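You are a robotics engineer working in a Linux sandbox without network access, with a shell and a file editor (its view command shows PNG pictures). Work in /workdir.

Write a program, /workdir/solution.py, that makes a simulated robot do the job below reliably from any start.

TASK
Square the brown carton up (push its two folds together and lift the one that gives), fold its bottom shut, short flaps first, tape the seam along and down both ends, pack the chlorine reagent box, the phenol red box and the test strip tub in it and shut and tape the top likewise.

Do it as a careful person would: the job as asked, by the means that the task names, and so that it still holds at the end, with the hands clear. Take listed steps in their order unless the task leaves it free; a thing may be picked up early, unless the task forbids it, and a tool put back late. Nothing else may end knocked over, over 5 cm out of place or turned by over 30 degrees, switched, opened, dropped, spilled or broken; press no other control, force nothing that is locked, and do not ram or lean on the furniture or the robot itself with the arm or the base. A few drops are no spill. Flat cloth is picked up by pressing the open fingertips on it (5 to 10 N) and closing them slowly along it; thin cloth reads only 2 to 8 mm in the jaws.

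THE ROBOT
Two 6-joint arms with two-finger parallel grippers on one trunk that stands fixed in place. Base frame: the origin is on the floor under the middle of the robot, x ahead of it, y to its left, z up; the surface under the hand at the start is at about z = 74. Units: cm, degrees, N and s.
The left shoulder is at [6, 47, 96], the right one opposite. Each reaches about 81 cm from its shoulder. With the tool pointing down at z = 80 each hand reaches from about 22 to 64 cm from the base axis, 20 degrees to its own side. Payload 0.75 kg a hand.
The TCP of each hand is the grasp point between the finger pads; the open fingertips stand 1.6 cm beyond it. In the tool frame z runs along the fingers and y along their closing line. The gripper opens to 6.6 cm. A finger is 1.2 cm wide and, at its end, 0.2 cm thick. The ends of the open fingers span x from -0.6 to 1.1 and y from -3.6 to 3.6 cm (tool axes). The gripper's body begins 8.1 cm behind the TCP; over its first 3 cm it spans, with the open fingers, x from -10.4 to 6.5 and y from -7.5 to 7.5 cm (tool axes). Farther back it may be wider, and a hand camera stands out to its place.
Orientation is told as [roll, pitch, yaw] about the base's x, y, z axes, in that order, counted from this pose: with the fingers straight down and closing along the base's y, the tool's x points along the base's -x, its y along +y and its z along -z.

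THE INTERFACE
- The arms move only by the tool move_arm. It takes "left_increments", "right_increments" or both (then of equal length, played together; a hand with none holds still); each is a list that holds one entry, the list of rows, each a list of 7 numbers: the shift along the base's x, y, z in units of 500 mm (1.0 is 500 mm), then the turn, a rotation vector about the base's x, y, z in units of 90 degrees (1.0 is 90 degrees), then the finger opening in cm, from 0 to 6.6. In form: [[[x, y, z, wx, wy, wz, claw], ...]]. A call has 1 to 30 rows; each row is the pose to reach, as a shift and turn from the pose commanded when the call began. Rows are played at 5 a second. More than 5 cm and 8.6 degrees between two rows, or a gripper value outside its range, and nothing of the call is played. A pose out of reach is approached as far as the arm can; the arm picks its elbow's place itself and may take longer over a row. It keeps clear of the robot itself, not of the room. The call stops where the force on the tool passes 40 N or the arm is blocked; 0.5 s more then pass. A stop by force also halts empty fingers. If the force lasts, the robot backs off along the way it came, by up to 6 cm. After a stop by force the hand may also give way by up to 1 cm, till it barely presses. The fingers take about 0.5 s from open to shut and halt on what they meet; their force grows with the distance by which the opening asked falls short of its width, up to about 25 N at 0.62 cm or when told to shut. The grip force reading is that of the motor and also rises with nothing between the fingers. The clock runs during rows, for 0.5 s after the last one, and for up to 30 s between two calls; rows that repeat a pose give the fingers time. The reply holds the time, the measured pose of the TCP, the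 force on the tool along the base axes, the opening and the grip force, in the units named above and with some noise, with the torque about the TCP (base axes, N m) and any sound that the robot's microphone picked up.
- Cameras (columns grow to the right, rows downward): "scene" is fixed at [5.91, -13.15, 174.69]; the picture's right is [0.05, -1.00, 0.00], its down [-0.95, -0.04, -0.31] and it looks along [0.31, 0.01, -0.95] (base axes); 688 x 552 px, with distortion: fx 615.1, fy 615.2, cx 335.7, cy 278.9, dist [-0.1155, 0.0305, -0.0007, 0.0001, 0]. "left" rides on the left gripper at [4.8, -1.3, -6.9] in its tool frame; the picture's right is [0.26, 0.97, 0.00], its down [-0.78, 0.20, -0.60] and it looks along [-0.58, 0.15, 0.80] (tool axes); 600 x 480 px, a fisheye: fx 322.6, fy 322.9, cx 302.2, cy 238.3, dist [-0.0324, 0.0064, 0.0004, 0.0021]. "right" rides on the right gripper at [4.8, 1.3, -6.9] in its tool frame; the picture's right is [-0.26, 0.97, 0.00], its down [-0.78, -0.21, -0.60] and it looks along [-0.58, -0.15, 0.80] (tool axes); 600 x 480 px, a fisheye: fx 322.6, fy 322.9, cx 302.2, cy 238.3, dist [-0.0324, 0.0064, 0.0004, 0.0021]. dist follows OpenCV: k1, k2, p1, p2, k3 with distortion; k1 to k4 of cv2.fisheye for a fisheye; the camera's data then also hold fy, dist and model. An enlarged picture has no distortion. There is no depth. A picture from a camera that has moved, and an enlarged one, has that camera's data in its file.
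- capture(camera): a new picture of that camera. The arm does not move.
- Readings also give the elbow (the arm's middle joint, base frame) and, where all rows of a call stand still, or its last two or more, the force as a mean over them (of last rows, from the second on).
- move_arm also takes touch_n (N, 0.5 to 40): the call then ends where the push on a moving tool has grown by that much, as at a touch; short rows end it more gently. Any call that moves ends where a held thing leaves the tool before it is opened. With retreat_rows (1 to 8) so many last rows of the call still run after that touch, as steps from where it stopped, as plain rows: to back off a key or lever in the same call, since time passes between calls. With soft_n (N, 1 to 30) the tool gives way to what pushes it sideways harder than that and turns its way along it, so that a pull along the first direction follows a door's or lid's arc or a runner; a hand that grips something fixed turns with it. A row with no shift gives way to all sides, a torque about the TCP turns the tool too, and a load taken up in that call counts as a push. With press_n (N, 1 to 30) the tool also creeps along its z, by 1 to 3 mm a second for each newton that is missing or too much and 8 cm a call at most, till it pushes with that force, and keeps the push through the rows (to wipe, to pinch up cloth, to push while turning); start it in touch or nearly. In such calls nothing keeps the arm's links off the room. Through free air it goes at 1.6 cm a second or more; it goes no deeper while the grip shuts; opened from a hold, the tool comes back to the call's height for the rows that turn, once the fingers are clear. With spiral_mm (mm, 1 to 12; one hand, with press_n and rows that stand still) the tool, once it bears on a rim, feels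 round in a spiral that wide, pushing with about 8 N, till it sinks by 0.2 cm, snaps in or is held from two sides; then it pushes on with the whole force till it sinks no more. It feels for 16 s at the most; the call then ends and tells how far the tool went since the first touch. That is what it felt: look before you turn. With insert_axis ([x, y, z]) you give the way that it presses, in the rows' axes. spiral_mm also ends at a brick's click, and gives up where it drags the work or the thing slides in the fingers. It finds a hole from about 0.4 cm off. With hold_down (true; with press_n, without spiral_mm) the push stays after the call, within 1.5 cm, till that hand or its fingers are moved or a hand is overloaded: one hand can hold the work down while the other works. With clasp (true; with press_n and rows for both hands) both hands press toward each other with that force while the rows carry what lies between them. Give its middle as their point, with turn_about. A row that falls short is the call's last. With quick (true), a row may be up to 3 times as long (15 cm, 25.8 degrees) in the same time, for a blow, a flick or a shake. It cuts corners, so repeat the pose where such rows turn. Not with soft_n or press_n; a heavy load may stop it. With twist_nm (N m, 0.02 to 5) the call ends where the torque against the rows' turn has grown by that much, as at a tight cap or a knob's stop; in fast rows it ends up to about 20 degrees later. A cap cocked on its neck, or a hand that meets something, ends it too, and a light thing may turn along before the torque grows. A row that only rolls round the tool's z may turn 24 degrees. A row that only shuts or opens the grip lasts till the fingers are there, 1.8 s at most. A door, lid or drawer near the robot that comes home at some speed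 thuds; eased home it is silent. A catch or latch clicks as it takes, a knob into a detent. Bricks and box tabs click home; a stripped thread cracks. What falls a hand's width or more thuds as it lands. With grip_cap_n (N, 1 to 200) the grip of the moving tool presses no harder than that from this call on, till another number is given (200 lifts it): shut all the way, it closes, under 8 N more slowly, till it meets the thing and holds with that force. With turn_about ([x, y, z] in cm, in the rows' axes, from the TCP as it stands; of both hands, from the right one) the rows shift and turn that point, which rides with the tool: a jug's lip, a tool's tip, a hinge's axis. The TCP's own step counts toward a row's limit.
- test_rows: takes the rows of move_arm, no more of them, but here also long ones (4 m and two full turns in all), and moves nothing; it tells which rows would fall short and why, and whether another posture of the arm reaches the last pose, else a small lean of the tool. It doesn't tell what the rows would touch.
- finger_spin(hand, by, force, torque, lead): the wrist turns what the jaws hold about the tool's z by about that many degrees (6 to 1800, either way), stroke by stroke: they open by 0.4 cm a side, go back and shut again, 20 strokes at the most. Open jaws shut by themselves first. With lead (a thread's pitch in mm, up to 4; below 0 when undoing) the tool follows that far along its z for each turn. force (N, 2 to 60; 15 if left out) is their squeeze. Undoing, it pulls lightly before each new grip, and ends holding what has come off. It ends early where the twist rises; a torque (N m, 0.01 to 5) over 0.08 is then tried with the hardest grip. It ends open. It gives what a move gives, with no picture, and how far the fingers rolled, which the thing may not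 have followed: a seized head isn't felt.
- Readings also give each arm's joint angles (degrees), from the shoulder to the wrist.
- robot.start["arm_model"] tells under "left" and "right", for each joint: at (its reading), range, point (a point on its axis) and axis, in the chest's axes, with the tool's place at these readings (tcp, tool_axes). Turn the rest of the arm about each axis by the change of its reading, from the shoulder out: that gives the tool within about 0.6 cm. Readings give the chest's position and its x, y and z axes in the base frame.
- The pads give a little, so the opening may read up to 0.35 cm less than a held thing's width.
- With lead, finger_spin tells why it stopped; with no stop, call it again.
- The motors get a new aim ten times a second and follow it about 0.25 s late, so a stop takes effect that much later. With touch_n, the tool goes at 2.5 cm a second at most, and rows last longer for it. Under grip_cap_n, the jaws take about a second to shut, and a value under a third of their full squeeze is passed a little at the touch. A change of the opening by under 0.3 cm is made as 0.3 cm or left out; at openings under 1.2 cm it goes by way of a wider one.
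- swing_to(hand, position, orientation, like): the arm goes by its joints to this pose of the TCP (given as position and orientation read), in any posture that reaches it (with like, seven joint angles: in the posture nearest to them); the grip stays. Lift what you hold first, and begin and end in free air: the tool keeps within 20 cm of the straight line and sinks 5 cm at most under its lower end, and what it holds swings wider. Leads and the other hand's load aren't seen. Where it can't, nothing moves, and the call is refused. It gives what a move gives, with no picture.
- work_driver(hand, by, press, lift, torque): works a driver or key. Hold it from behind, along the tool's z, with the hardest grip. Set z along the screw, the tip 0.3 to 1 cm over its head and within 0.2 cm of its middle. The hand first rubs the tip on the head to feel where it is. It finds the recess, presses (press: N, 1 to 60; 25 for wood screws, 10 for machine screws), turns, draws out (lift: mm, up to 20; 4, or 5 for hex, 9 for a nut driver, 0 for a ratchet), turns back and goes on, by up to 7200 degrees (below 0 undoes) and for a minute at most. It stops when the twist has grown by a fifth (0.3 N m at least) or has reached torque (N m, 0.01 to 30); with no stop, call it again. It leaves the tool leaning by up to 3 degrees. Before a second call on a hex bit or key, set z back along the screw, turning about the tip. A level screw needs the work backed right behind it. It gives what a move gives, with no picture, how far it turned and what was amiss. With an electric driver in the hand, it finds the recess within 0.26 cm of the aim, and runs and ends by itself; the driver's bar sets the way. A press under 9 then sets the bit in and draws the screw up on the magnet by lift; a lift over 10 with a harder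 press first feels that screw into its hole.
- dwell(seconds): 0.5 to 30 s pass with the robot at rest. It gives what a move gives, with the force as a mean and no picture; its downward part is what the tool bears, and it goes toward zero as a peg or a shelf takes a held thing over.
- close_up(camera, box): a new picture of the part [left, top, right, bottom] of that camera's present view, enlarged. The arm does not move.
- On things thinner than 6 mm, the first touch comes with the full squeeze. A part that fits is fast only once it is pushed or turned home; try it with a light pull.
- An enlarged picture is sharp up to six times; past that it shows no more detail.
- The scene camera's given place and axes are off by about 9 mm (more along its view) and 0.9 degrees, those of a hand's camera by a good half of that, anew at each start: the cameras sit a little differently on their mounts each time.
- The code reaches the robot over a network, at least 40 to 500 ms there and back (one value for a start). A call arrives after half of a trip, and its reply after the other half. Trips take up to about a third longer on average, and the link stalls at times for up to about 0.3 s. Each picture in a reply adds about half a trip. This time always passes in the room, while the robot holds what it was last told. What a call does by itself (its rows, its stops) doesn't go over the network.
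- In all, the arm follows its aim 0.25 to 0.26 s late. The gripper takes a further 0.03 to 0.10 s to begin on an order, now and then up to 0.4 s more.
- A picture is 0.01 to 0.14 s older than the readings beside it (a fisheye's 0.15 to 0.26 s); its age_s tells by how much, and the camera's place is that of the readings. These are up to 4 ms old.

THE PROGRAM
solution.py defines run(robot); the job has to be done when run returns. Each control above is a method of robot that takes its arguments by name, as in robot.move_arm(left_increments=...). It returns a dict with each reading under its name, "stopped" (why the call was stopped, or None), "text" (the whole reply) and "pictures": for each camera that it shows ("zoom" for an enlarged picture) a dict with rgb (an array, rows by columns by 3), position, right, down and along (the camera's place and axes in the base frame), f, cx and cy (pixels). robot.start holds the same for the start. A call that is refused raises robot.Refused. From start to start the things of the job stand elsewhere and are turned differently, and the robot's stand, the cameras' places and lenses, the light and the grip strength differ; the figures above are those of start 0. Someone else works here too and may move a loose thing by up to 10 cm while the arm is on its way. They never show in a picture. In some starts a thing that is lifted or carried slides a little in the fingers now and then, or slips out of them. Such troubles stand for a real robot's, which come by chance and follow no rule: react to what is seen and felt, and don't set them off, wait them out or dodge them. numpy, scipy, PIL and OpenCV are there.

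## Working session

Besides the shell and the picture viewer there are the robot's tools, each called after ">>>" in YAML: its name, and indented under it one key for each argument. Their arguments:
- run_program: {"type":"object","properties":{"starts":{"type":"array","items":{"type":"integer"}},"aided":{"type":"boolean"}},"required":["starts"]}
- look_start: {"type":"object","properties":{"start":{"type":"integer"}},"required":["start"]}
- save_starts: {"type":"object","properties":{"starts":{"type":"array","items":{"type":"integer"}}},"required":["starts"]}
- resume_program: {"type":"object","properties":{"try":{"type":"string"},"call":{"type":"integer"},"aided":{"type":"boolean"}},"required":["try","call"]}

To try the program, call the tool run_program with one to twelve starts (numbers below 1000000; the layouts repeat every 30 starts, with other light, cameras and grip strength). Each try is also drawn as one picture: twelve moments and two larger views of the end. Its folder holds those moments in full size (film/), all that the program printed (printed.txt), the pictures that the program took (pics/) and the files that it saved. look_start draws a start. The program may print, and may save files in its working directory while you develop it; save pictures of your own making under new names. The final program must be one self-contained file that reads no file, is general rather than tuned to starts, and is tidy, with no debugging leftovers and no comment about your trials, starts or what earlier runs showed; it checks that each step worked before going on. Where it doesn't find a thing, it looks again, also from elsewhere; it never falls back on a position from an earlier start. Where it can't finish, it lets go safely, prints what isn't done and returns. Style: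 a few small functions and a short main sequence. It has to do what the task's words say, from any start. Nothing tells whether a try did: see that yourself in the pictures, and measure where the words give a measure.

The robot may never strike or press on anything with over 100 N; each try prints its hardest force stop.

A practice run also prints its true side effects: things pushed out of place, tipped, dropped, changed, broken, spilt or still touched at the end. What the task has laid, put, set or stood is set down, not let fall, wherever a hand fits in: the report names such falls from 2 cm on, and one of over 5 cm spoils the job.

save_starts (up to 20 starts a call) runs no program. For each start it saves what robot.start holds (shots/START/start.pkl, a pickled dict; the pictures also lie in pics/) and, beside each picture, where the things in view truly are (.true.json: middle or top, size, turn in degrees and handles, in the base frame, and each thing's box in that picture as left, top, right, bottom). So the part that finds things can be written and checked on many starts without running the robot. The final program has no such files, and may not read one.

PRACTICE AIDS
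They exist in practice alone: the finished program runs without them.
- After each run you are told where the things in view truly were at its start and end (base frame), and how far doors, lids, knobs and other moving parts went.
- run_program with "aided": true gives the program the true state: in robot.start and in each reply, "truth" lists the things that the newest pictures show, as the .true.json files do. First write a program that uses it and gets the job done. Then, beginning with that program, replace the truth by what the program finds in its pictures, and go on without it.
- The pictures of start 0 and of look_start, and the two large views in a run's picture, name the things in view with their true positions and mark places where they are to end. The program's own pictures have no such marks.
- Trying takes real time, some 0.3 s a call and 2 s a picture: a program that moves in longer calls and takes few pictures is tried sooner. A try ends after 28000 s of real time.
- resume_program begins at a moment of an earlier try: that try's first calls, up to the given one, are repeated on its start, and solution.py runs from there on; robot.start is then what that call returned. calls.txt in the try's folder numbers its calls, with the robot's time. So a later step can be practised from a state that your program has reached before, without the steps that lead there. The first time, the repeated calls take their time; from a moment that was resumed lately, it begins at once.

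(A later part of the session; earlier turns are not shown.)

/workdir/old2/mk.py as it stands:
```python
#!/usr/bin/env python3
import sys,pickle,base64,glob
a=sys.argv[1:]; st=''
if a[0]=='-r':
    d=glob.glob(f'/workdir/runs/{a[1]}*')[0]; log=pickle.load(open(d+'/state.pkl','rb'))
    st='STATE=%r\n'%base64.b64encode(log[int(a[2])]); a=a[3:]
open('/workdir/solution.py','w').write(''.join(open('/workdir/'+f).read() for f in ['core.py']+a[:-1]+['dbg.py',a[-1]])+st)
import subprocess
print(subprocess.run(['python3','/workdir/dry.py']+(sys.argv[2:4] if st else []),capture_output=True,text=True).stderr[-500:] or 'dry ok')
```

```bash
cd /workdir && cat job.py main.py dbg.py mk.py
```

```text
# ---------------------------------------------------------------- common moves

WORK = vec(40, -2, 84)
SHUT_TIP, LOWER_TIP = vec(0.2, 0, 1.6), vec(0.2, -3.4, 1.6)
BODY = box((-10.4, -7.5, -14), (6.5, 7.5, -8.1))  # of the gripper, in the tool's frame


def raised(pose, height):
    return pose[0] + Z * height, pose[1]


def backed(pose, distance):
    return point(pose, -Z * distance), pose[1]


def leaning(arm, angle):
    """The fingers down, closing along y and leaning towards the other arm."""
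    return rot(X, -arm.side * angle) @ DOWN


def fits(arm, pose):
    """Whether the TCP can take this pose with the gripper clear of the table and of the robot's base."""
    x, _, z = point(pose, BODY).T
    return arm.reaches(pose) and z.min() > TABLE + 2 and ((x > 19.5) | (z > 84.2)).all()


def aimed(arm, target, axes, distance):
    """The pose from which a hand's camera sees a target clear of the fingers."""
    sight = axes @ unit([-0.25, 0.08 * arm.side, 1])
    return target - sight * distance - axes @ vec(4.8, -1.3 * arm.side, -6.9), axes


def set_hand(arm, opening, tip=ZERO):
    arm.grip, arm.tip = opening, tip


def rise(rig, *arms, height=101):
    """Take the hands straight up, as far as they reach."""
    routes = {}
    for arm in arms:
        poses = [raised(arm.aim, lift) for lift in np.arange(0, height - arm.aim[0][2], 1)]
        routes[arm] = [arm.aim, *filter(arm.reaches, poses)][-1:]
    rig.move(routes, push=dict.fromkeys(arms, ZERO))


def withdraw(rig, *arms):
    """Take empty hands up and to the places from where they watch the work."""
    rise(rig, *arms)
    for arm in arms:
        set_hand(arm, OPEN)
    rig.swing({arm: aimed(arm, WORK, leaning(arm, 48), 46) for arm in arms}, hold=2)
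    for arm in arms:
        arm.resync()


def watch(rig, thing):
    withdraw(rig, *rig.arms)
    thing.find(rig.look(*rig.arms))


def hover(rig, thing, goals, height):
    """Bring the tips over their goals, make sure that the thing is still there, and lower them nearly."""
    rig.swing({arm: raised(goal, height) for arm, goal in goals.items()}, hold=2)
    if thing.find(rig.look(*rig.arms)) > 1.2:
        raise Trouble(f"the {thing.name} was moved")
    rig.move({arm: [raised(goal, 1.5)] for arm, goal in goals.items()}, hold=1)
    rig.settle(*goals)


def search(rig, arm, thing, places, known=(), distance=38):
    """Look for a thing with a hand's camera, from one place after another."""
    for slant, place in product((25, 50, 5), places):
        pose = aimed(arm, vec(*place, TABLE), leaning(arm, slant), distance)
        if arm.reaches(pose):
            rig.swing({arm: pose}, hold=2)
            views = rig.look(arm)
            for view, other in product(views, known):
                view.ignore(other)
            with suppress(Trouble):
                return thing.find(views)
    raise Trouble(f"the {thing.name} is nowhere to be seen")


# ---------------------------------------------------------------- getting ready

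ARM_ERRORS = vec(*[0.35] * 6, 0.6, 0.6, 0.6, 2, 2, 2, 0.5, 0.5, 0.5)
SIGHTS = [(0, 0, -110), (-20, 60, -110), (20, 60, -110), (35, 60, -110), (20, 30, -55), (-20, 60, -55),
          (0, 60, 55), (-20, 30, 55), (0, 0, 55), (-20, 60, 110), (20, 30, 110), (35, 30, 110)]
SLOTS = [vec(x, y) for y in (16, 26, 18, 24, 21) for x in (27, 54)]  # places that no work on the carton comes near
CARTON_AREA = [(40, -22), (40, -10), (40, -36)]
ITEM_AREA = [(42, 16), (34, 24), (50, 4), (50, 28), (34, 2)]


def park(rig, *arms):
    for arm in arms:
        set_hand(arm, OPEN)
    rig.swing({arm: (vec(30, 52 * arm.side, 104), leaning(arm, 20)) for arm in arms}, hold=2)


def calibrate(rig, carton):
    """Learn where the cameras and the joints' zeros truly are from pictures of the flat carton."""
    park(rig, *rig.arms)
    search(rig, rig.right, carton, CARTON_AREA, distance=46)
    park(rig, rig.right)
    middle, views = point(carton.pose, carton.middle), []
    for arm in rig.arms:
        for forward, inward, roll in SIGHTS:
            axes = rot(Y, -forward) @ leaning(arm, inward) @ rot(Z, roll * arm.side)
            poses = [aimed(arm, middle, axes, distance) for distance in (30, 38, 46, 56)]
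            for pose in [pose for pose in poses if pose[0][0] > 26 and pose[0][2] > 89 and arm.reaches(pose)][:1]:
                rig.swing({arm: pose}, hold=2)
                views += rig.look(arm)
        park(rig, arm)

    def shape(x):
        rig.left.errors, rig.right.errors = np.split(x[3:], 2)
        return lying_shape([*x[:3], 2])

    x, support = fit(views, Model(shape, (CARD,), 0), np.r_[carton.x[:3], np.zeros(30)],
                     np.r_[3, 3, 5, ARM_ERRORS, ARM_ERRORS], (40, 30, 20, 12, 8, 5, 3, 3))
    shape(x if support > 0.7 else 0 * x)
    if support <= 0.7:
        raise Trouble("the pictures of the carton do not agree")
    carton.x = vec(*x[:3], 2)


def pick(rig, arm, item, hold):
    """Take an item in the hand; hold is the TCP's pose in the item's frame."""
    set_hand(arm, OPEN)
    rig.swing({arm: backed(item.at(*hold), 12)}, hold=2)
    if item.find(rig.look(arm)) > 2:
        raise Trouble(f"the {item.name} was moved")
    rig.go(arm, backed(item.at(*hold), 5), hold=1)
    rig.settle(arm)
    rig.go(arm, item.at(*hold), speed=1.5, hold=1)
    rig.clench(arm, 0, 10)
    check_held(arm, item)


def check_held(arm, item):
    if abs(arm.width - item.width) > 0.8:
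        raise Trouble(f"the {item.name} is not in the hand")


def put(rig, arm, item, hold, place):
    """Lower the item in the hand onto its place and let go."""
    pose = within(place, *hold)
    rig.go(arm, raised(pose, 2), hold=1)
    rig.settle(arm)
    check_held(arm, item)
    rig.go(arm, pose, speed=1, hold=1)
    rig.clench(arm, min(OPEN, item.width + 1.6))
    item.x = vec(*place[0][:2], heading(place[1][:, 0]))


def ways_to_move(arm, item, spots, things):
    """The grips, most upright first, that take an item to one of the free spots, and its pose there."""
    outward, room = unit((item.pose[0] - arm.shoulder) * (1, 1, 0)), vec(item.length / 2 + 1, 4.6)
    free = [spot for spot in spots if all(thing.clears(spot, room) for thing in things if thing is not item)]
    if item.round:
        item.x[2] = heading(outward)
    yaws = arm.side * vec(-30, -60, -90) if item.round else (0, 180)
    for tilt, flip, spot, yaw in product(range(0, 56, 5), (0, 180), free, yaws):
        lean = rot(np.cross(outward, Z) @ item.pose[1], tilt)
        hold, place = (Z * (item.height - 0.4), lean @ rot(Z, flip) @ DOWN), on_table(*spot, yaw)
        ends = item.at(*hold), within(place, *hold)
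        if abs(arm.solve(ends[1])[5]) < 120 and all(
                fits(arm, pose) and arm.reaches(raised(pose, 6), backed(pose, 12)) for pose in ends):
            yield arm, item, hold, place


def clear_table(rig, carton, items):
    """Set the items aside, each in a slot and lengthwise. What the left hand cannot reach, the right one passes."""
    for item in items:
        search(rig, rig.left, item, ITEM_AREA, [carton])
    for _ in range(7):
        loose, things = [item for item in items if not item.stowed()], [carton, *items]
        if not loose:
            return
        ways = chain(*[ways_to_move(rig.left, item, SLOTS, things) for item in loose],
                     *[ways_to_move(rig.right, item, item.x[:2] + vec((-8, 8), (-3, 9), (-11, 3)), things)
                       for item in loose])
        for arm, item, hold, place in islice(ways, 1):
            park(rig, rig.left if arm is rig.right else rig.right)
            pick(rig, arm, item, hold)
            rig.shift(arm, Z * 6)
            rig.swing({arm: raised(within(place, *hold), 6)}, speed=3)
            put(rig, arm, item, hold, place)
            set_hand(arm, OPEN)
            rig.go(arm, backed(arm.aim, 12), hold=2)
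            item.find(rig.look(arm))
    raise Trouble("the items cannot be set aside")


def drag(rig, carton):
    """Slide the flat carton to where both hands can work on it."""
    goal, arm, spot = on_table(43.5, -1, 0), rig.right, vec(0, -12, 0.8)
    for _ in range(4):
        watch(rig, carton)
        distance, angle = gap(carton.pose, goal)
        if distance < 1.3 and angle < 4:
            return
        set_hand(arm, OPEN, SHUT_TIP)
        hover(rig, carton, {arm: carton.at(spot, DOWN)}, 10)
        rig.bear(arm, -Z * 10, 3)
        spot[2] = arm.aim[0][2] - TABLE
        squared = on_table(43.5, min(carton.x[1], -1), 0)
        rig.go(arm, within(squared, spot, DOWN), within(goal, spot, DOWN), speed=1.2, hold=2)
        rig.go(arm, push=ZERO)
    raise Trouble("the carton does not slide into place")


# ---------------------------------------------------------------- squaring up

def on_arc(carton, angle, radius, along=0.0):
    """A point of the path that the right fold takes as the carton opens, in the carton's frame."""
    return vec(along, -11 - radius * cos(angle), 0.35 + radius * sin(angle))


def loosen(rig, carton):
    """Pin the lower layer and lift the right fold, so that the carton no longer lies dead flat."""
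    left, right = rig.arms
    for arm in rig.arms:
        set_hand(arm, OPEN, LOWER_TIP)
    hover(rig, carton, {left: carton.at((-13.8, -2, 0), rot(Y, -42) @ rot(Z, -90) @ DOWN),
                        right: carton.at((-8.5, -28, 0), leaning(right, 42))}, 10)
    across, along, _ = carton.pose[1].T
    for arm in rig.arms:
        rig.bear(arm, -Z * 3, 3)
        rig.shift(arm, Z * (0.6 if arm is left else 0.2), push=ZERO, hold=1)
        rig.settle(arm)
    rig.shift(left, across * 2, speed=0.5, hold=1)
    rig.bear(left, -Z * 6, 2)
    rig.shift(right, along * 3.5, speed=0.7, hold=1)
    start, axes = right.aim
    arc = [(start + (along * (1 - cos(angle)) + Z * sin(angle)) * 15, axes) for angle in (0, 8, 16, 24)]
    rig.go(right, *arc, speed=1, hold=10)
    rig.go(right, *arc[::-1], (start - along * 4.5 + Z * 0.3, axes), speed=1.5)
    rig.shift(left, Z * 1.2 - across * 0.6, Z * 6 - across, push=ZERO)


def stop_left_fold(rig, carton, right_goal):
    """Set the left fingertips on the table against the left fold, while the right hand gets ready."""
    left = rig.left
    set_hand(left, 0, SHUT_TIP)
    hover(rig, carton, {left: carton.at((0, 12.7, 0), leaning(left, 45)), rig.right: right_goal}, 8)
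    rig.bear(left, -Z * 3, 3)
    rig.shift(left, carton.pose[1] @ (0, -1.7, 0), speed=1, hold=1)


def push_folds(rig, carton):
    """Push the two folds together and lead the right one, which gives, upward."""
    arm, axes = rig.right, leaning(rig.right, 38)
    set_hand(arm, 0, SHUT_TIP)
    stop_left_fold(rig, carton, carton.at((0, -28, 0), axes))
    rig.go(arm, carton.at((0, -27.5, 1.2), axes), carton.at(on_arc(carton, 4, 14.6), axes), speed=0.7)
    rig.go(arm, *[carton.at(on_arc(carton, angle, 14.3), axes) for angle in range(8, 101, 10)], speed=1, hold=10)
    rig.go(arm, *[carton.at(on_arc(carton, angle, 15.5), axes) for angle in (90, 75, 60)], speed=1.5)
    rig.shift(arm, carton.pose[1] @ (0, -6, 3))


def overbend(rig, carton, farthest):
    """Take the upper right corner between the fingers and lead it past square, for it springs back."""
    arm = rig.right

    def corner(angle, radius):
        return carton.at(on_arc(carton, angle, radius), leaning(arm, 90 - max(42, angle / 2 + 5)))

    set_hand(arm, 2.2)
    first = min(carton.x[3], 88)
    stop_left_fold(rig, carton, backed(corner(first, 15.3), 4))
    rig.go(arm, *[corner(angle, 15.3) for angle in np.linspace(first, 88, 6)], corner(88, 14.8), speed=1)
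    rig.shift(rig.left, carton.pose[1] @ (0, 2, 3), carton.pose[1] @ (0, 12, 14), push=ZERO)
    rig.go(arm, *[corner(angle, 15) for angle in np.linspace(95, farthest, 6)], speed=1, hold=10)
    rig.go(arm, *[corner(angle, 15.6) for angle in np.linspace(farthest, 85, 6)], speed=1.5)
    rig.go(arm, backed(arm.aim, 5))


def square(rig, carton):
    farthest = 125
    for _ in range(8):
        watch(rig, carton)
        if carton.x[3] > 87:
            return
        if carton.x[3] > 30:
            overbend(rig, carton, farthest)
            farthest, carton.x[3] = min(farthest + 6, 135), 90
            continue
        if carton.x[3] < 6:
            loosen(rig, carton)
            watch(rig, carton)
        push_folds(rig, carton)
        carton.x[3] = 50
    raise Trouble("the carton does not stay square")


def work(rig, carton, items, gun):
    return [("find the carton", calibrate, carton),
            ("set the items aside", clear_table, carton, items),
            ("slide the carton into place", drag, carton),
            ("square the carton up", square, carton)]


def recover(rig):
    """Let go and get clear."""
    for arm in rig.arms:
        with suppress(Trouble):
            rig.clench(arm, OPEN)
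            rig.go(arm, backed(arm.aim, 2.5), push=ZERO)
    with suppress(Trouble):
        withdraw(rig, *rig.arms)


def attempt(rig, step, *things):
    """Do a step, and begin it anew where it fails."""
    for remaining in (3, 2, 1, 0):
        try:
            return step(rig, *things)
        except Trouble:
            recover(rig)
            if not remaining:
                raise


def run(robot):
    rig = Rig(robot)
    steps = work(rig, flat_carton(), contents(), tape_gun())
    for i, (_, step, *things) in enumerate(steps):
        try:
            attempt(rig, step, *things)
        except (Trouble, robot.Refused) as trouble:
            print(f"Stopped, because {trouble}. Not done:", "; ".join(name for name, *_ in steps[i:]))
            return

# ---- dev harness
import pickle, base64, time, traceback, sys
from PIL import Image
np.set_printoptions(precision=2,suppress=True,linewidth=200)
class D: known={}; fresh=set(); base=0; calls=0; log={}; last=None; t=0; finds=0; heard=[]; shots=0
LOG=sys.stdout if 'dry' in __import__('os').getcwd() else open('log.txt','w')
def say(*a): print(f'[{D.base+D.calls}]',' '.join(' '.join(str(x) for x in a).split()).replace('[ ','[').replace('. ',' ').replace('.]',']').replace(' ]',']'),file=LOG,flush=True)
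class Spy:
    def __init__(s,r): s.r=r; s.start=r.start; s.Refused=r.Refused; s.see(r.start)
    def see(s,r):
        if 'truth' in r: D.known.update({t['name']:t for t in r['truth']}); D.fresh={t['name'] for t in r['truth']}
        if 'left_position' in r: D.last={k:v for k,v in r.items() if k!='pictures'}
        h=[l[7:] for l in r.get('text','').split('\n') if l.startswith('heard')]; D.heard+=h
        if r.get('stopped'): say('STOP',r['stopped'][:130])
        elif ' short' in r.get('text',''): say('TEXT',[l[:200] for l in r['text'].split('\n') if 'short' in l])
    def __getattr__(s,n):
        def f(**k):
            r=getattr(s.r,n)(**k); D.calls+=1; s.see(r); return r
        return f
def flaps():
    fl={}
    for n,t in D.known.items():
        n=n.split()
        if n[0]=='brown' and 'now' in t:
            k=''.join(w[0] for w in n[2:]); fl['W' if k[1]=='w' else k[:2]]=180-t['now'] if k=='bw' else t['now']
    return ' '.join(f'{k}={v:.0f}' for k,v in sorted(fl.items()) if abs(v)>0.7)
def true_x(th):
    t=D.known.get({'carton':'brown carton','tape gun':'blue tape gun'}.get(th.name,th.name))
    if not t: return None
    if th.name!='carton': return vec(*t['centre'][:2],t['yaw'])
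    if len(th.x)==4: return vec(*t['centre'][:2],t['yaw']+90)
    l,r=(D.known.get(f'brown carton {s} wall') for s in ('left','right'))
    if l and r:
        l,r=vec(*l['centre']),vec(*r['centre']); return vec(*(l+r)[:2]/2,th.x[2]+wrap(heading(l-r)-90-th.x[2],180))
def line(tag='',*arms):
    o=tag
    for a in arms: o+=f" {a.name[0].upper()}{a.pose[0].round(1)} e{a.error.round(1)} F{np.round(D.last[a.name+'_force'])}"+(f" w{a.width}" if a.grip<6.6 else '')
    t=D.known.get('brown carton'); h=D.heard[:]; D.heard.clear()
    say(o,f"C{t['centre']} y{t['yaw']:.0f} t{t['tilt']}" if t else '',flaps(),h or '')
def keep(file,views,**k):
    pickle.dump(dict(views=[(dict(v.lens,rgb=cv2.imencode('.jpg',v.lens['rgb'],[1,95])[1]),v.arm.name,v.q,v.arm.errors) for v in views],known=D.known,**k),open(file+'.pkl','wb'))
_fit=fit
def fit(*a,**k):
    x,D.support=_fit(*a,**k)
    if len(x)>20: say('calib',D.support.round(2),len(a[0]),'L',x[3:18].round(1),'R',x[18:].round(1)); keep('calib',a[0])
    return x,D.support
_find=Thing.find
def find(th,views,*a,**k):
    x0=th.x.copy(); n=f'f{D.base+D.calls:04d}'; keep(n,views,name=th.name,x=x0); D.support=0
    try: r=_find(th,views,*a,**k)
    except Trouble: say('NOT FOUND',th.name,round(float(D.support),2),true_x(th)); raise
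    t=true_x(th); d='?' if t is None else np.r_[th.x[:2]-t[:2],0 if 'tub' in th.name else wrap(th.x[2]-t[2])].round(1)
    say('find',th.name[:6],''.join(v.arm.name[0] for v in views),th.x.round(1),'err',d,f's{D.support:.2f} moved {r:.1f}',flaps() if th.name=='carton' else ''); return r
Thing.find=find
_recover=recover
def recover(rig):
    e=sys.exc_info()[1]; say('TROUBLE',e,[f.name for f in traceback.extract_tb(e.__traceback__)][1:4] if e else ''); line('',*rig.arms)
    if globals().get('STRICT'): raise SystemExit
    _recover(rig)
_play=Rig.play
def play(rig,tracks,*a,**k):
    for arm,rows in tracks.items():
        for q in rows:
            if (q<JOINT_RANGE[:,0]-3).any() or (q>JOINT_RANGE[:,1]+3).any(): say('RANGE',arm.name,q.round(0),[f.name for f in traceback.extract_stack()][-5:-1]); break
    _play(rig,tracks,*a,**k); fs=[f for f in traceback.extract_stack() if f.name in TRACE]
    if fs:
        f=fs[-1]; c=D.things[0]; t=true_x(c); P=c.pose; o=f'{f.name[:6]}:{(f.line or "")[4:22]}|'
        for arm in tracks: o+=f" {arm.name[0].upper()}{((arm.pose[0]-P[0])@P[1]).round(2)} e{(arm.error@P[1]).round(1)} F{np.round(D.last[arm.name+'_force'])}"+(f" w{arm.width}" if arm.grip<6.6 else '')
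        h=D.heard[:]; D.heard.clear(); tt=D.known['brown carton']
        say(o,'C',np.r_[((vec(*t[:2],74)-P[0])@P[1])[:2],wrap(t[2]-c.x[2])].round(1) if t is not None else '',f"z{tt['centre'][2]} t{tt['tilt']}",flaps(),h or '')
Rig.play=play; TRACE=()
def snap(rig,c,name=None,at=None,half=90):
    v=rig.look(c)[0]; p=v.lens
    if at is not None:
        u,w=v.project(vec(*at)); H,W=p['rgb'].shape[:2]; hv=half*H/W; u=np.clip(u,half,W-half); w=np.clip(w,hv,H-hv)
        p=rig.robot.close_up(camera=c.name,box=[int(u-half),int(w-hv),int(u+half),int(w+hv)])['pictures']['zoom']
    if name is None: name=f'a{D.shots:02d}'; D.shots+=1
    Image.fromarray(p['rgb']).save(name+'.png'); keep(name,[v]); return v
def mark(rig,things,tag):
    st=([{k:v for k,v in o.__dict__.items() if k not in('model','robot','stand','left','right','arms')} for o in (rig.left,rig.right,rig,*things)],D.known,D.base+D.calls,D.last)
    D.log[tag]=pickle.dumps(st); pickle.dump(D.log,open('state.pkl','wb'))
def run(robot):
    st=pickle.loads(base64.b64decode(STATE)) if 'STATE' in globals() else None
    if st and 'left_position' not in robot.start: robot.start=dict(st[3],**robot.start)
    robot=Spy(robot); rig=Rig(robot); carton,items,gun=flat_carton(),contents(),tape_gun(); things=[carton,*items,gun]
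    if st:
        for o,d in zip((rig.left,rig.right,rig,*things),[d for d in st[0] if set(d)!={'errors'}]): o.__dict__.update(d)
        D.known,D.base=st[1],st[2]
        if len(carton.x)>4: carton.model=standing(carton.hinge)
    D.rig,D.things=rig,things
    steps=work(rig,carton,items,gun)
    try:
        for i,(name,step,*args) in enumerate(steps):
            if i<FIRST: continue
            mark(rig,things,i); say(f'== {i} {name} t={D.last["clock"]:.0f}')
            if i>LAST: break
            attempt(rig,step,*args)
        else: mark(rig,things,len(steps)); say(f'== end t={D.last["clock"]:.0f}')
        if 'extra' in globals(): extra(rig,carton,items,gun)
    except Trouble as e: say('GAVE UP',e)
    except SystemExit: pass
    except Exception:
        if LOG is sys.stdout: raise
        say('CRASH',traceback.format_exc()[-900:]); print('crash')
#!/usr/bin/env python3
"""mk.py [-r TRY STEP] [-l LAST] [-s] [extra.py]"""
import sys,pickle,base64,glob,subprocess
a=sys.argv[1:]; tail='FIRST,LAST=0,99\n'; first=0; last=99; st=''; ex=''; dry=[]
while a:
    k=a.pop(0)
    if k=='-r':
        d=glob.glob(f'/workdir/runs/{a.pop(0)}*')[0]; tag=a.pop(0); tag=int(tag) if tag.isdigit() else tag; b=pickle.load(open(d+'/state.pkl','rb'))[tag]
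        first=tag if isinstance(tag,int) else 99; st+='STATE=%r\n'%base64.b64encode(b); print('resume',d.split('/')[-1],'call',pickle.loads(b)[2]); dry=[d.split('start')[-1]]
    elif k=='-l': last=int(a.pop(0))
    elif k=='-t': st+='TRACE=%r\n'%a.pop(0).split(',')
    elif k=='-s': st+='STRICT=1\n'
    else: ex+=open(k).read()
src=''.join(open('/workdir/'+f).read() for f in ('core.py','see.py','job.py','main.py','dbg.py'))+ex+f'FIRST,LAST={first},{last}\n'+st
open('/workdir/solution.py','w').write(src)
r=subprocess.run(['python3','/workdir/dry.py']+dry,capture_output=True,text=True); print(r.stdout[-1500:],r.stderr[-1200:])
```

```bash
cd /workdir && cat dry.py dry_extra.py off.py mont.py; ls old2 runs | head -150; cat old2/x.py | head -220
```

```text
"""Runs solution.py against a mock that only follows the commands."""
import sys,pickle,glob,os,io,json,contextlib,numpy as np,runpy
os.makedirs('/tmp/dry',exist_ok=True); os.chdir('/tmp/dry')
for s in (sys.argv[1:] or ['12']):
    g=runpy.run_path('/workdir/solution.py'); g=g['run'].__globals__; vec=g['vec']
    st=pickle.load(open(f'/workdir/shots/{int(s)%30}/start.pkl','rb')); known=json.load(open('/workdir/v/layouts.json'))[str(int(s)%30)]
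    class Mock:
        Refused=ZeroDivisionError
        def __init__(s): s.start=dict(st,truth=[])
        def __getattr__(s,n):
            def f(**k):
                for v in (k.get('left_increments'),k.get('right_increments')):
                    if v:
                        a=np.vstack([np.zeros(7),v[0]]); r=g['Rotation'].from_rotvec(a[:,3:6]*90,degrees=True)
                        assert np.linalg.norm(np.diff(a[:,:3],axis=0),axis=1).max()*50<5 and np.degrees((r[1:]*r[:-1].inv()).magnitude()).max()<8.6,'row too long'
                return dict(s.start,stopped=None,text='',pictures=dict(st['pictures'],zoom=st['pictures']['scene']))
            return f
    rd=g['Arm'].read
    def read(s,r):
        if not hasattr(s,'joints'): return rd(s,r)
        s.q=s.joints; s.width=s.grip or getattr(g['D'],'width',0)
    g['Arm'].read=read
    def find(th,views,*a,**k):
        if not th.x[:2].any(): th.x[:3]=known[th.name]
        if hasattr(th,'width'): g['D'].width=th.width
        if th.name=='carton' and len(th.x)==4 and g['D'].calls>getattr(g['D'],'bore',1e9): th.x[:3]=43.5,-1,0
        return 0
    g['Thing'].find=find
    def bear(rig,arm,force,most,**k): rig.go(arm,push=force); g['D'].bore=g['D'].calls
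    g['Rig'].bear=bear
    g['Rig'].look=lambda s,*c:[]
    g['fit']=lambda v,m,x,*a,**k:(np.array(x,float),1)
    g['keep']=lambda *a,**k:0; g['snap']=lambda *a,**k:0; g['STRICT']=1
    if os.path.exists('/workdir/dry_extra.py'): exec(open('/workdir/dry_extra.py').read())
    o=io.StringIO()
    g['LOG']=o
    try:
        with contextlib.redirect_stdout(o): g['run'](Mock())
    finally:
        L=o.getvalue().split('\n'); bad=[l for l in L if any(w in l for w in ('CRASH','RANGE','TROUBLE','GAVE','CLEAR'))]
        print(s,'dry',[l for l in L if '==' in l][-1:],*bad[:5],sep='\n ' if bad else ' ')
_pl=g['_play']
def pl(rig,tracks,*a,**k):
    import traceback
    who=[f.name for f in traceback.extract_stack()]
    if 'swing' in who:
      for arm,rows in tracks.items():
        for q in rows:
            pose=arm.pose_at(q); P=np.vstack([g['point'](pose,g['BODY']),g['point'](pose,[[0,3.4,1.6],[0,-3.4,1.6]])]); x,y,z=P.T
            lim=79.5 if 'calibrate' in who else 79.2
            if z.min()<lim or ((x<19)&(z<84.2)).any() or ((x>61)&(y<10)&(z<75+(x-59)*1.3)).any():
                print('CLEAR',arm.name,who[-5:-2],pose[0].round(1),z.min().round(1),x.min().round(1),x.max().round(1)); break
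    return _pl(rig,tracks,*a,**k)
g['_play']=pl
exec(open('/workdir/core.py').read()); exec(open('/workdir/see.py').read())
import pickle,glob,json,time
from PIL import Image,ImageDraw
np.set_printoptions(precision=2,suppress=True,linewidth=170)
def shot(s): return pickle.load(open(f'/workdir/shots/{s}/start.pkl','rb'))
def pk(run,name): return pickle.load(open(glob.glob(f'/workdir/runs/{run}*/{name}.pkl')[0],'rb'))
def truth(s):
    k={}
    for f in glob.glob(f'/workdir/shots/{s}/pics/*.true.json'): k.update({t['name']:t for t in json.load(open(f))['things']})
    return k
_s=shot(12); L=Arm('left',_s); R=Arm('right',_s)
def Q(a,pose): return a.solve(pose).round(0),bool(a.reaches(pose))
def overlay(v,model,x,crop=True,size=500,reach=3):
    P=edge_points(model.shape(x)); i,n,w,_=v.match(model,P,reach); px=v.project(P).reshape(-1,2); p=px[i]
    lo=np.clip(px.min(0)-15,0,None) if crop else vec(0,0); hi=np.minimum(px.max(0)+15,v.hidden.shape[::-1]) if crop else vec(*v.hidden.shape[::-1])
    d=max(20,(hi-lo).max()); k=size/d; lo=lo.astype(int)
    im=Image.fromarray(v.lens['rgb']).transform((size,size),Image.AFFINE,(1/k,0,lo[0],0,1/k,lo[1]),Image.BICUBIC); D=ImageDraw.Draw(im)
    for a,ww in zip(p,w):
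        a=(a+.5-lo)*k; D.ellipse([a[0]-1.3,a[1]-1.3,a[0]+1.3,a[1]+1.3],fill=(0,255,0) if abs(ww)<2.5 else (255,0,0))
    return im
def sheet(ims,cols=4,out='/workdir/v/m.jpg'):
    w,h=ims[0].size; W=Image.new('RGB',(w*min(cols,len(ims)),h*((len(ims)+cols-1)//cols)))
    for i,im in enumerate(ims): W.paste(im,(i%cols*w,i//cols*h))
    W.save(out,quality=90)
def views_of(run,name):
    d=pk(run,name); C={'left':Arm('left',_s),'right':Arm('right',_s)}; V=[]
    for lens,n,q,e in d['views']:
        if n=='scene': continue
        C[n].q=q; C[n].errors=e; V.append(View(dict(lens,rgb=cv2.imdecode(lens['rgb'],1)),C[n]))
    return V,d
import sys
from PIL import Image,ImageDraw
def mont(files,out,cols=2,w=688):
    ims=[Image.open(f).convert('RGB') for f in files]
    h=int(w*0.8)
    W=Image.new('RGB',(cols*w,((len(ims)+cols-1)//cols)*h))
    for i,im in enumerate(ims):
        im=im.resize((w,int(im.height*w/im.width)),Image.LANCZOS); ImageDraw.Draw(im).text((4,2),files[i].split('/')[-1][:-4],fill=(255,0,0),font_size=16)
        W.paste(im,((i%cols)*w,(i//cols)*h))
    W.save(out,quality=90)
if __name__=='__main__':
    mont(sys.argv[3:],'/workdir/v/m.jpg',int(sys.argv[1]),int(sys.argv[2]))
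old2:
an10.py
an11.py
an12.py
an13.py
an14.py
an15.py
an16.py
an17.py
an18.py
an4.py
an5.py
an6.py
an7.py
an8.py
an9.py
core.py
dbg.py
dry.py
e20.py
e21.py
e22.py
e23.py
e24.py
e25.py
e26.py
e27.py
e28.py
e29.py
e30.py
e31.py
e32.py
e33.py
e34.py
e35.py
e36.py
e37.py
e38.py
e39.py
e40.py
e41.py
e42.py
e43.py
e44.py
e45.py
mk.py
off.py
see.py
x.py

runs:
002_start1
004_start1
005_start1
006_start1
007_start12
008_start12
009_start12
010_start12
011_start12
012_start12
013_start12
014_start12
015_start12
016_start12
017_start12
018_start12
019_start12
020_start12
021_start12
022_start12
023_start12
023_start3
023_start7
024_start12
025_start12
026_start12
027_start12
028_start12
029_start12
030_start12
031_start12
032_start12
033_start12
034_start12
035_start12
036_start12
037_start12
038_start12
039_start12
040_start12
041_start12
042_start12
043_start12
044_start12
045_start12
046_start12
047_start12
048_start12
049_start12
050_start12
051_start12
052_start12
053_start12
054_start12
055_start12
056_start12
057_start12
058_start12
059_start12
060_start12
061_start12
062_start12
063_start12
064_start12
064_start14
064_start22
064_start3
065_start12
066_start12
066_start17
066_start28
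066_start5
067_start12
067_start17
067_start28
068_start12
def press(b,a,d,step=0.35,n=10,lag=0.35):
    """advance till the tool lags by this much more"""
    e0=-a.error@d
    for k in range(n):
        b.shift(a,d*step,hold=1,speed=1)
        if -a.error@d-e0>lag: return True
    return False
def carry(b,a,name,to,yaw=None):
    t=b.known[name]; y=wrap(t['yaw'],180) if 'box' in name else 0; P=np.array(t['centre']); P[2]=76.3
    b.via(a,(P+Z*12,rot(Z,y)@DOWN,OPEN),(P+Z*4,)); b.go(a,P,speed=1.5,hold=1); b.line('at',a)
    b.go(a,grip=0,hold=4,grip_cap_n=10); b.line('shut',a)
    T=vec(*to,76.3)
    b.via(a,(P+Z*9,),(T+Z*9,rot(Z,y if yaw is None else yaw)@DOWN),(T+Z*2,)); b.go(a,T,speed=1,hold=1)
    b.go(a,grip=OPEN,hold=2,grip_cap_n=200); b.shift(a,Z*12)
def drag(b,Ct,yt,at=(0,-12,0)):
    R=b.right; C,Rz=b.cpose(); P=C+Rz@at
    b.go(R,[P[0],P[1],82],Rz@DOWN,OPEN); b.go(R,[P[0],P[1],76.8],hold=1); press(b,R,-Z); b.line('press',R)
    for k in range(3):
        C,Rz=b.cpose(); dR=rot(Z,yt+90)@Rz.T; p,Q=R.aim
        b.go(R,p+(np.r_[Ct,74.2]+dR@(R.p-C)-R.p)*[1,1,0],dR@Q,speed=1.2,hold=1); b.line('drag',R)
    b.go(R,R.p*[1,1,0]+Z*R.aim[0][2],R.R); b.shift(R,Z*6)
def clasp_pose(a,P,Rz,t,dip,half):
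    Q=Rz@rot(X,a.side*dip)@rot(Y,t)@frame(-a.side*Y,x=-Z)
    return P+Rz[:,1]*a.side*(half+0.6*sin(dip))-Q@[0.2,0,1.6],Q
def both(b,f,speed=2.0,grip=None,hold=1,**k):
    rows={a:a.rows_to(*f(a),grip=grip,speed=speed) for a in b.arms}
    n=max(len(r) for r in rows.values())
    rows={a:[(*between(a.aim,r[-1][:2],(i+1)/n),r[-1][2]) for i in range(n)] for a,r in rows.items()}
    return b.play(rows,hold=hold,**k)
def sweep(b,f,n,hold=1,**k):
    return b.play({a:[(*f(a,(i+1)/n),a.grip) for i in range(n)] for a in b.arms},hold=hold,**k)
def stand(b,along=False):
    """centre on the table and axes of the standing carton"""
    l,r=b.known['brown carton left wall']['centre'],b.known['brown carton right wall']['centre']
    l,r=np.array(l),np.array(r); M=(l+r)/2; M[2]=74; d=l-r
    if d[1]<0 and not along: d=-d
    if along:
        d=rot(Z,90)@d
        if d[1]<0: d=-d
    return M,rot(Z,heading(d)-90)
def track(b,f,steps,gain=0.7,mask=(1,1,1),off=None,cap=3.5):
    off=off or {a:np.zeros(3) for a in b.arms}
    for s in steps:
        both(b,lambda a:(f(a,*s)[0]+off[a],f(a,*s)[1]),speed=1)
        for a in b.arms: off[a]=np.clip(off[a]+gain*(f(a,*s)[0]-a.p)*mask,-cap,cap)
        b.line(str(s)+' '+str((L_:=b.left).p-f(L_,*s)[0])+str(b.right.p-f(b.right,*s)[0]))
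    return off
ROLLER=vec(13.75,-4.65,0.1)
def gunR(move,a):
    c,s=cos(a),sin(a); x=-c*Z-s*move; y=-c*move+s*Z
    return np.column_stack([x,y,np.cross(x,y)])
GT=np.column_stack([-Z,Y,X])   # tool axes in the gun frame
def gunpose(b,P,Rg,tilt=0):
    return P+Rg@(b.mem['grip']-ROLLER),Rg@rot(Y,tilt)@GT
def takegun(b):
    R=b.right
    b.go(R,[42,-55,100],DOWN,OPEN); R.resync(); b.look('right')
    g=b.thing('blue tape gun'); Rg=rot(Z,g['yaw']); G=np.array(g['centre']); P=G+Rg@[-10.5,-1.7,-0.5]
    b.via(R,(P+Z*12,Rg@DOWN),(P+Z*3,)); b.go(R,P,speed=1,hold=1); b.settle(R)
    b.go(R,grip=0,hold=3,grip_cap_n=200)
    b.via(R,*[(P+Rg@[25*(1-cos(a)),0,25*sin(a)+1],) for a in (15,30,45,60)],speed=1.5)
    b.shift(R,Z*10,hold=2); b.go(R,hold=5,grip_cap_n=12); b.go(R,hold=5,grip_cap_n=200)
    b.mem['grip']=vec(-11.9,-1.7,-1.3); b.mem['home']=P,Rg
def gline(b,tag=''):
    g=b.thing('blue tape gun'); R=b.right; o=''
    Rg=R.R@(rot(Y,b.mem.get('tilt',0))@GT).T
    if g:
        o=f"c{(Rg.T@(np.array(g['centre'])-R.p)+b.mem['grip']).round(1)}"
    b.line(f"{tag} {o} ro{(R.p+Rg@(ROLLER-b.mem['grip'])).round(1)}",R)
def gmeas(b):
    """true gun centre in the frame of the wanted gun"""
    g=b.thing('blue tape gun'); R=b.right; Rg=R.R@(rot(Y,b.mem.get('tilt',0))@GT).T
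    c=Rg.T@(np.array(g['centre'])-R.p)+b.mem['grip']
    h=Rg.T@(np.array(g['handles'][0])-R.p)+b.mem['grip'] if 'handles' in g else None
    return c,h
def others(b):
    print([ {k:v for k,v in t.items() if k not in('box',)} for t in b.truth if not any(n in t['name'] for n in ('brown carton','box','tub','leaflet'))])
def gfit(b,tag=''):
    b.look('right'); R=b.right; g=b.thing('blue tape gun')
    c=R.R.T@(np.array(g['centre'])-R.p); h=R.R.T@(np.array(g['handles'][0])-R.p) if 'handles' in g else c*0
    d=c-h
    print(f"[{b.n}] {tag} c{c.round(1)} h{h.round(1)} pitch {np.degrees(np.arctan2(d[2],-d[0])):.0f} side {np.degrees(np.arctan2(d[1],np.hypot(d[0],d[2]))):.0f} w{R.width} F{R.force.round(0)} e{R.error.round(1)} tilt{g['tilt']}")
def gtrue(b):
    """true roller centre in the tool frame, and gun axes in the tool frame (hinge about tool y assumed)"""
    R=b.right; g=b.thing('blue tape gun'); c=R.R.T@(np.array(g['centre'])-R.p); h=R.R.T@(np.array(g['handles'][0])-R.p)
    d=unit(c-h); n=unit(np.cross(d,Y)); n=n if n[2]<0 or abs(n[2])<0.2 else -n
    x=rot(n,-11)@d; y=np.cross(n,x)
    if y[1]<0: y,n=-y,-n; x=rot(n,-11)@d; y=np.cross(n,x)
    G=np.column_stack([x,y,n]); return c+G@ROLLER,G
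def gP(b,s,z,lean,y=0):
    M,Rz=b.mem['M']; w,u,_=Rz.T; ro,G=b.mem['ro']
    Rt=gunR(-w,lean)@G.T; return M*[1,1,0]+w*s+u*y+Z*z-Rt@ro,Rt
def gl(b,tag=''):
    R=b.right; t=b.last['text']; snd=[l for l in t.split('\n') if 'sound' in l.lower() or 'heard' in l.lower()]
    b.line(f"{tag} {snd or ''} ro{(R.p+R.R@b.mem['ro'][0]).round(1)}",R)
def takegun2(b,gx=-8.5):
    R=b.right
    b.swing(R,vec(42,-55,100),DOWN,OPEN); R.resync(); b.look('right')
    g=b.known['blue tape gun']; Rg=rot(Z,g['yaw']); G=np.array(g['centre']); P=G+Rg@[gx,-1.7,-0.7]
    b.via(R,(P+Z*12,Rg@DOWN),(P+Z*4,)); b.settle(R); b.go(R,P,speed=1,hold=1); b.settle(R)
    b.go(R,grip=0,hold=3,grip_cap_n=200); r=15-gx
    b.via(R,*[(P+Rg@[r*(1-cos(a)),0,r*sin(a)+1],) for a in (15,30,45)],speed=1.5)
    R.load=4.4; b.shift(R,Z*14,hold=2); b.mem['home']=P,Rg
def retrue(b,tag=''):
    b.look('right'); ro,G=gtrue(b); b.mem['ro']=ro,G; b.right.tip=ro; R=b.right
    print(f"[{b.n}] {tag} tip{ro.round(1)} pitch {np.degrees(np.arcsin(G[2,0])):.0f} inplane {np.degrees(np.arcsin(G[1,0])):.0f} true roller {(R.p+R.R@ro).round(1)} tilt {b.known['blue tape gun']['tilt']}")
def gS(b):
    M,Rz=b.mem['M']; R=b.right; v=Rz.T@(R.aim[0]+R.aim[1]@R.tip-M*[1,1,0]); return v[0],v[2]
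def gl(b,tag=''):
    R=b.right; M,Rz=b.mem['M']; t=b.last['text']; snd=[l for l in t.split('\n') if 'heard' in l.lower()]
    b.line(f"{tag} {snd or ''} ro{(Rz.T@(R.p+R.R@R.tip-M*[1,1,0])).round(1)}",R)
def gP(b,s,z,lean,y=0,side=0):
    M,Rz=b.mem['M']; w,u,_=Rz.T; ro,G=b.mem['ro']
    Rt=gunR(-w,lean)@rot(Y,side or b.mem.get('side',0) or 1e-6)@G.T; return M*[1,1,0]+w*s+u*y+Z*z-Rt@ro,Rt
def ears(b):
    if hasattr(b,'heard'): return
    b.heard=[]; t=b.take
    def take(r):
        b.heard+=[f'{b.n}:'+l[7:] for l in r.get('text','').split('\n') if l.startswith('heard')]; return t(r)
    b.take=take
def gl(b,tag=''):
    R=b.right; M,Rz=b.mem['M']; ears(b); h=b.heard[:]; b.heard.clear()
    print(f"[{b.n}] {tag} {h or ''} ro{(Rz.T@(R.p+R.R@R.tip-M*[1,1,0])).round(1)} F{R.force.round(0)} w{R.width}")
def gG(b,s,z,le,y=0,speed=1.0,**k):
    """move the roller straight"""
    R=b.right; p1,R1=gP(b,s,z,le,y); a=(R.aim[0]+R.aim[1]@R.tip,R.aim[1]); c=(p1+R1@R.tip,R1)
    n=int(np.ceil(max(0.5,np.linalg.norm(c[0]-a[0])/speed,np.linalg.norm(rotvec(R1@a[1].T))/min(5,4*speed))))
    rows=[between(a,c,(i+1)/n) for i in range(n)]; push=k.pop('push',None)
    return b.play({R:[(p-Q@R.tip,Q,R.grip) for p,Q in rows]},push=None if push is None else {R:push},**k)
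def lookfar(b):
    L=b.left; M,Rz=b.mem['M']; w,u,_=Rz.T
    b.go(L,push=0*Z); b.via(L,(L.aim[0]+Z*4,),(L.aim[0]+Z*8+u*20,))
    b.swing(L,vec(51,13,93),frame(vec(-0.2,-1,-0.5),x=X+Z*0.5),hold=1); b.snap('left',at=[47.9,-1,89],half=70)
def lookpose(a,T,z,roll,dist):
    """tool pointing along z, its camera looking at T"""
    Q=frame(z,x=-X if z[2]<-0.5 else Z)@rot(Z,roll); d=Q@unit([-0.25,0.08*a.side,1])
    return T-d*dist-Q@[4.8,-1.3*a.side,-6.9],Q
def pathok(a,p,Q):
    q=a.joints
    for pp,QQ,_ in a.rows_round(p,Q):
        n=a.solve((pp,QQ))
        if not a.reaches((pp,QQ)) or np.abs(n-q).max()>14 or n[4]<12: return False
        q=n
    return True
```

```bash
cd /workdir/old2 && wc -c e2*.py e3*.py e4*.py && for f in e24 e25 e26 e27 e28 e29 e30; do echo "#### $f"; cat $f.py; done
```

```text
 1206 e20.py
 1380 e21.py
  926 e22.py
 1133 e23.py
  263 e24.py
  912 e25.py
  945 e26.py
  640 e27.py
  699 e28.py
  970 e29.py
  270 e30.py
 1671 e31.py
 1423 e32.py
 1266 e33.py
 1230 e34.py
  150 e35.py
  833 e36.py
  700 e37.py
  959 e38.py
 1255 e39.py
  920 e40.py
 1164 e41.py
  783 e42.py
  687 e43.py
  797 e44.py
  993 e45.py
24175 total
#### e24
def main(b,L,R):
    b.look('scene')
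    C,Rz=b.cpose(); w,u,_=Rz.T; C[2]=74
    b.wait(3); b.line('held')
    for k in range(5):
        b.shift(R,-u*3,speed=1,hold=2); b.line('free',R)
    b.wait(10); b.line('free'); b.wait(30); b.line('free'); b.snap('scene')
#### e25
def main(b,L,R):
    b.look('scene')
    C,Rz=b.cpose(); w,u,_=Rz.T; C[2]=74
    H=C-u*11+Z*0.35
    def pose(t,r,dip):
        Q=Rz@frame([0,cos(dip),-sin(dip)],x=-X)
        return H-u*r*cos(t)+Z*r*sin(t),Q
    p,Q=pose(44,15.3,42)
    b.go(R,p-Q[:,2]*4,Q,2.2); b.go(R,p-Q[:,2]*0.5,speed=1,hold=1); b.line('at',R); b.snap('right')
    for t in [50,60,70,80,88]:
        b.go(R,*pose(t,15.3,max(42,t/2+5)),speed=1,hold=1); b.line(f't{t}',L,R)
    b.go(R,*pose(88,14.8,50),speed=1,hold=1); b.line(f'down',L,R); b.snap('scene')
    b.via(L,(L.aim[0]+u*2+Z*3,),(L.aim[0]+u*12+Z*20,)); b.line('left off',R)
    for t in [100,115,130,145,160,170,176]:
        b.go(R,*pose(t,15.3,t/2+3),speed=1,hold=1); b.line(f't{t}',R)
    b.snap('scene')
    for t in [160,140,120,100,85]:
        b.go(R,*pose(t,16,t/2+3),speed=1,hold=1); b.line(f't{t}',R)
    b.shift(R,-R.R[:,2]*6); b.wait(3); b.line('free'); b.snap('scene')
#### e26
def main(b,L,R):
    b.look('scene')
    C,Rz=vec(45.8,-3.9,74),rot(Z,-6); w,u,_=Rz.T
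    P=C+Z*10; h=10.5; d=5
    both(b,lambda a:clasp_pose(a,P,Rz,0,d,13)); b.settle(L,R)
    both(b,lambda a:clasp_pose(a,P,Rz,0,d,h),speed=1); b.line(f'h{h}',L,R)
    both(b,lambda a:clasp_pose(a,P+Z*9.5,Rz,0,d,h),speed=1.5); b.line('up',L,R)
    M0=C+Z*17.35; M1=vec(40,0,74+17); R1=np.eye(3)
    def f(a,s):
        M,Q=between((M0,Rz),(M1,R1),s)
        return clasp_pose(a,M+Q@rot(Y,90*s)@[0,0,2.15],Q,90*s,d,h) if 0 else clasp_pose(a,M+Q@rot(Y,90*s)@[0,0,2.15],Q,90*s,d*(1-s),h)
    sweep(b,f,20); b.line('turned',L,R); b.snap('scene')
    for z in [14,12.6,12.2]:
        both(b,lambda a:clasp_pose(a,vec(42.15,0,74+z),R1,90,0,h),speed=1); b.line(f'z{z}',L,R)
    both(b,lambda a:clasp_pose(a,vec(42.15,0,74+z),R1,90,0,15),speed=1); b.line('free',L,R); b.snap('scene')
    for t in b.truth: print(t['name'],t.get('centre'),t.get('pivot'),t.get('axis'))
#### e27
def zs(b):
    return ' '.join(f"{t['name'][13]}{t['centre'][2]}" for t in b.truth if t['name'].endswith('wall'))
def main(b,L,R):
    b.look('scene')
    C,Rz=vec(45.8,-3.9,74),rot(Z,-6); w,u,_=Rz.T
    P=C+Z*9.5
    for dip,g in [(0,5),(0,0),(10,5),(-8,5)]:
        both(b,lambda a:clasp_pose(a,P,Rz,0,dip,13),grip=g); b.settle(L,R)
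        both(b,lambda a:clasp_pose(a,P,Rz,0,dip,10.6),speed=1); b.line(f'dip{dip} g{g}',L,R)
        both(b,lambda a:clasp_pose(a,P+Z*2,Rz,0,dip,10.6),speed=0.5); b.line('up '+zs(b),L,R)
        both(b,lambda a:clasp_pose(a,P,Rz,0,dip,10.6),speed=0.5)
        both(b,lambda a:clasp_pose(a,P,Rz,0,dip,13))
#### e28
def main(b,L,R):
    b.look('scene')
    M,Rz=vec(40.25,0.7,74),rot(Z,-1.3); w,u,_=Rz.T
    def pose(a,d,h):
        Q=Rz@rot(X,-a.side*5)@rot(Z,a.side*45)@DOWN
        return M+u*a.side*(11.2-d)+Z*(17.3+h)-Q@[0.2,0,1.6],Q
    def rel(a):
        t=Rz.T@(a.p+a.R@[0.2,0,1.6]-M); d,h=11.2-a.side*t[1],t[2]-17.3
        return f' d{d:.1f} h{h:.1f} a{90-heading((d,h)):.0f}'
    for d,h in [(2.5,-4),(1.8,-4.8),(1,-5),(0.3,-5)]:
        both(b,lambda a:pose(a,d,h),speed=1); b.line(rel(L)+rel(R),L,R)
    b.snap('scene')
    both(b,lambda a:pose(a,3.5,-3),speed=1); b.line('back',L,R)
    both(b,lambda a:pose(a,3,4),speed=2)
    both(b,lambda a:pose(a,-4,13),speed=3); b.snap('scene'); b.line('free')
#### e29
def main(b,L,R):
    b.look('scene')
    def pose(a,d,h,aside=0):
        Q=Rz@rot(Y,a.side*8)@rot(X,-a.side*(42 if a is L else 30))@rot(Z,a.side*90)@DOWN
        return M+u*a.side*aside+w*a.side*(8-d)+Z*(17.7+h)-Q@[0.2,0,1.6],Q
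    M,Rz=stand(b); w,u,_=Rz.T
    both(b,lambda a:pose(a,-3,11,12),speed=3,grip=0); L.resync(); R.resync()
    for pusher,hb in (L,0.7),(R,-1.5):
        M,Rz=stand(b); w,u,_=Rz.T
        f=lambda a,d,h:pose(a,d,h) if a is pusher else pose(a,min(d,0),hb)
        both(b,lambda a:pose(a,-3,8,3),speed=3)
        both(b,lambda a:f(a,-2,4),speed=2); b.settle(L,R); b.look('scene')
        track(b,f,[(0,4),(1,4),(2,4),(3,3.7),(3.7,3.2),(4.3,2.4),(4.6,1.5),(4.6,0.7),(4.6,0.2)],mask=(1,1,0.3))
        b.line('',L,R)
        both(b,lambda a:pose(a,3,7) if a is pusher else pose(a,-3,hb),speed=1)
        both(b,lambda a:pose(a,-3,9,3),speed=3); b.look('scene'); b.line('free')
    b.go(L,[35,25,105],DOWN); takegun(b); b.look('scene'); gline(b)
#### e30
def main(b,L,R):
    b.snap('scene',at=[40,2,97],half=90); b.snap('left'); b.snap('right'); b.line('',L,R); print(L.q,R.q)
    for k in range(3):
        both(b,lambda a:(a.aim[0]-X*a.side*0.45,a.aim[1]),speed=1); b.line('',L,R)
    b.snap('scene',at=[40,2,97],half=90)
```

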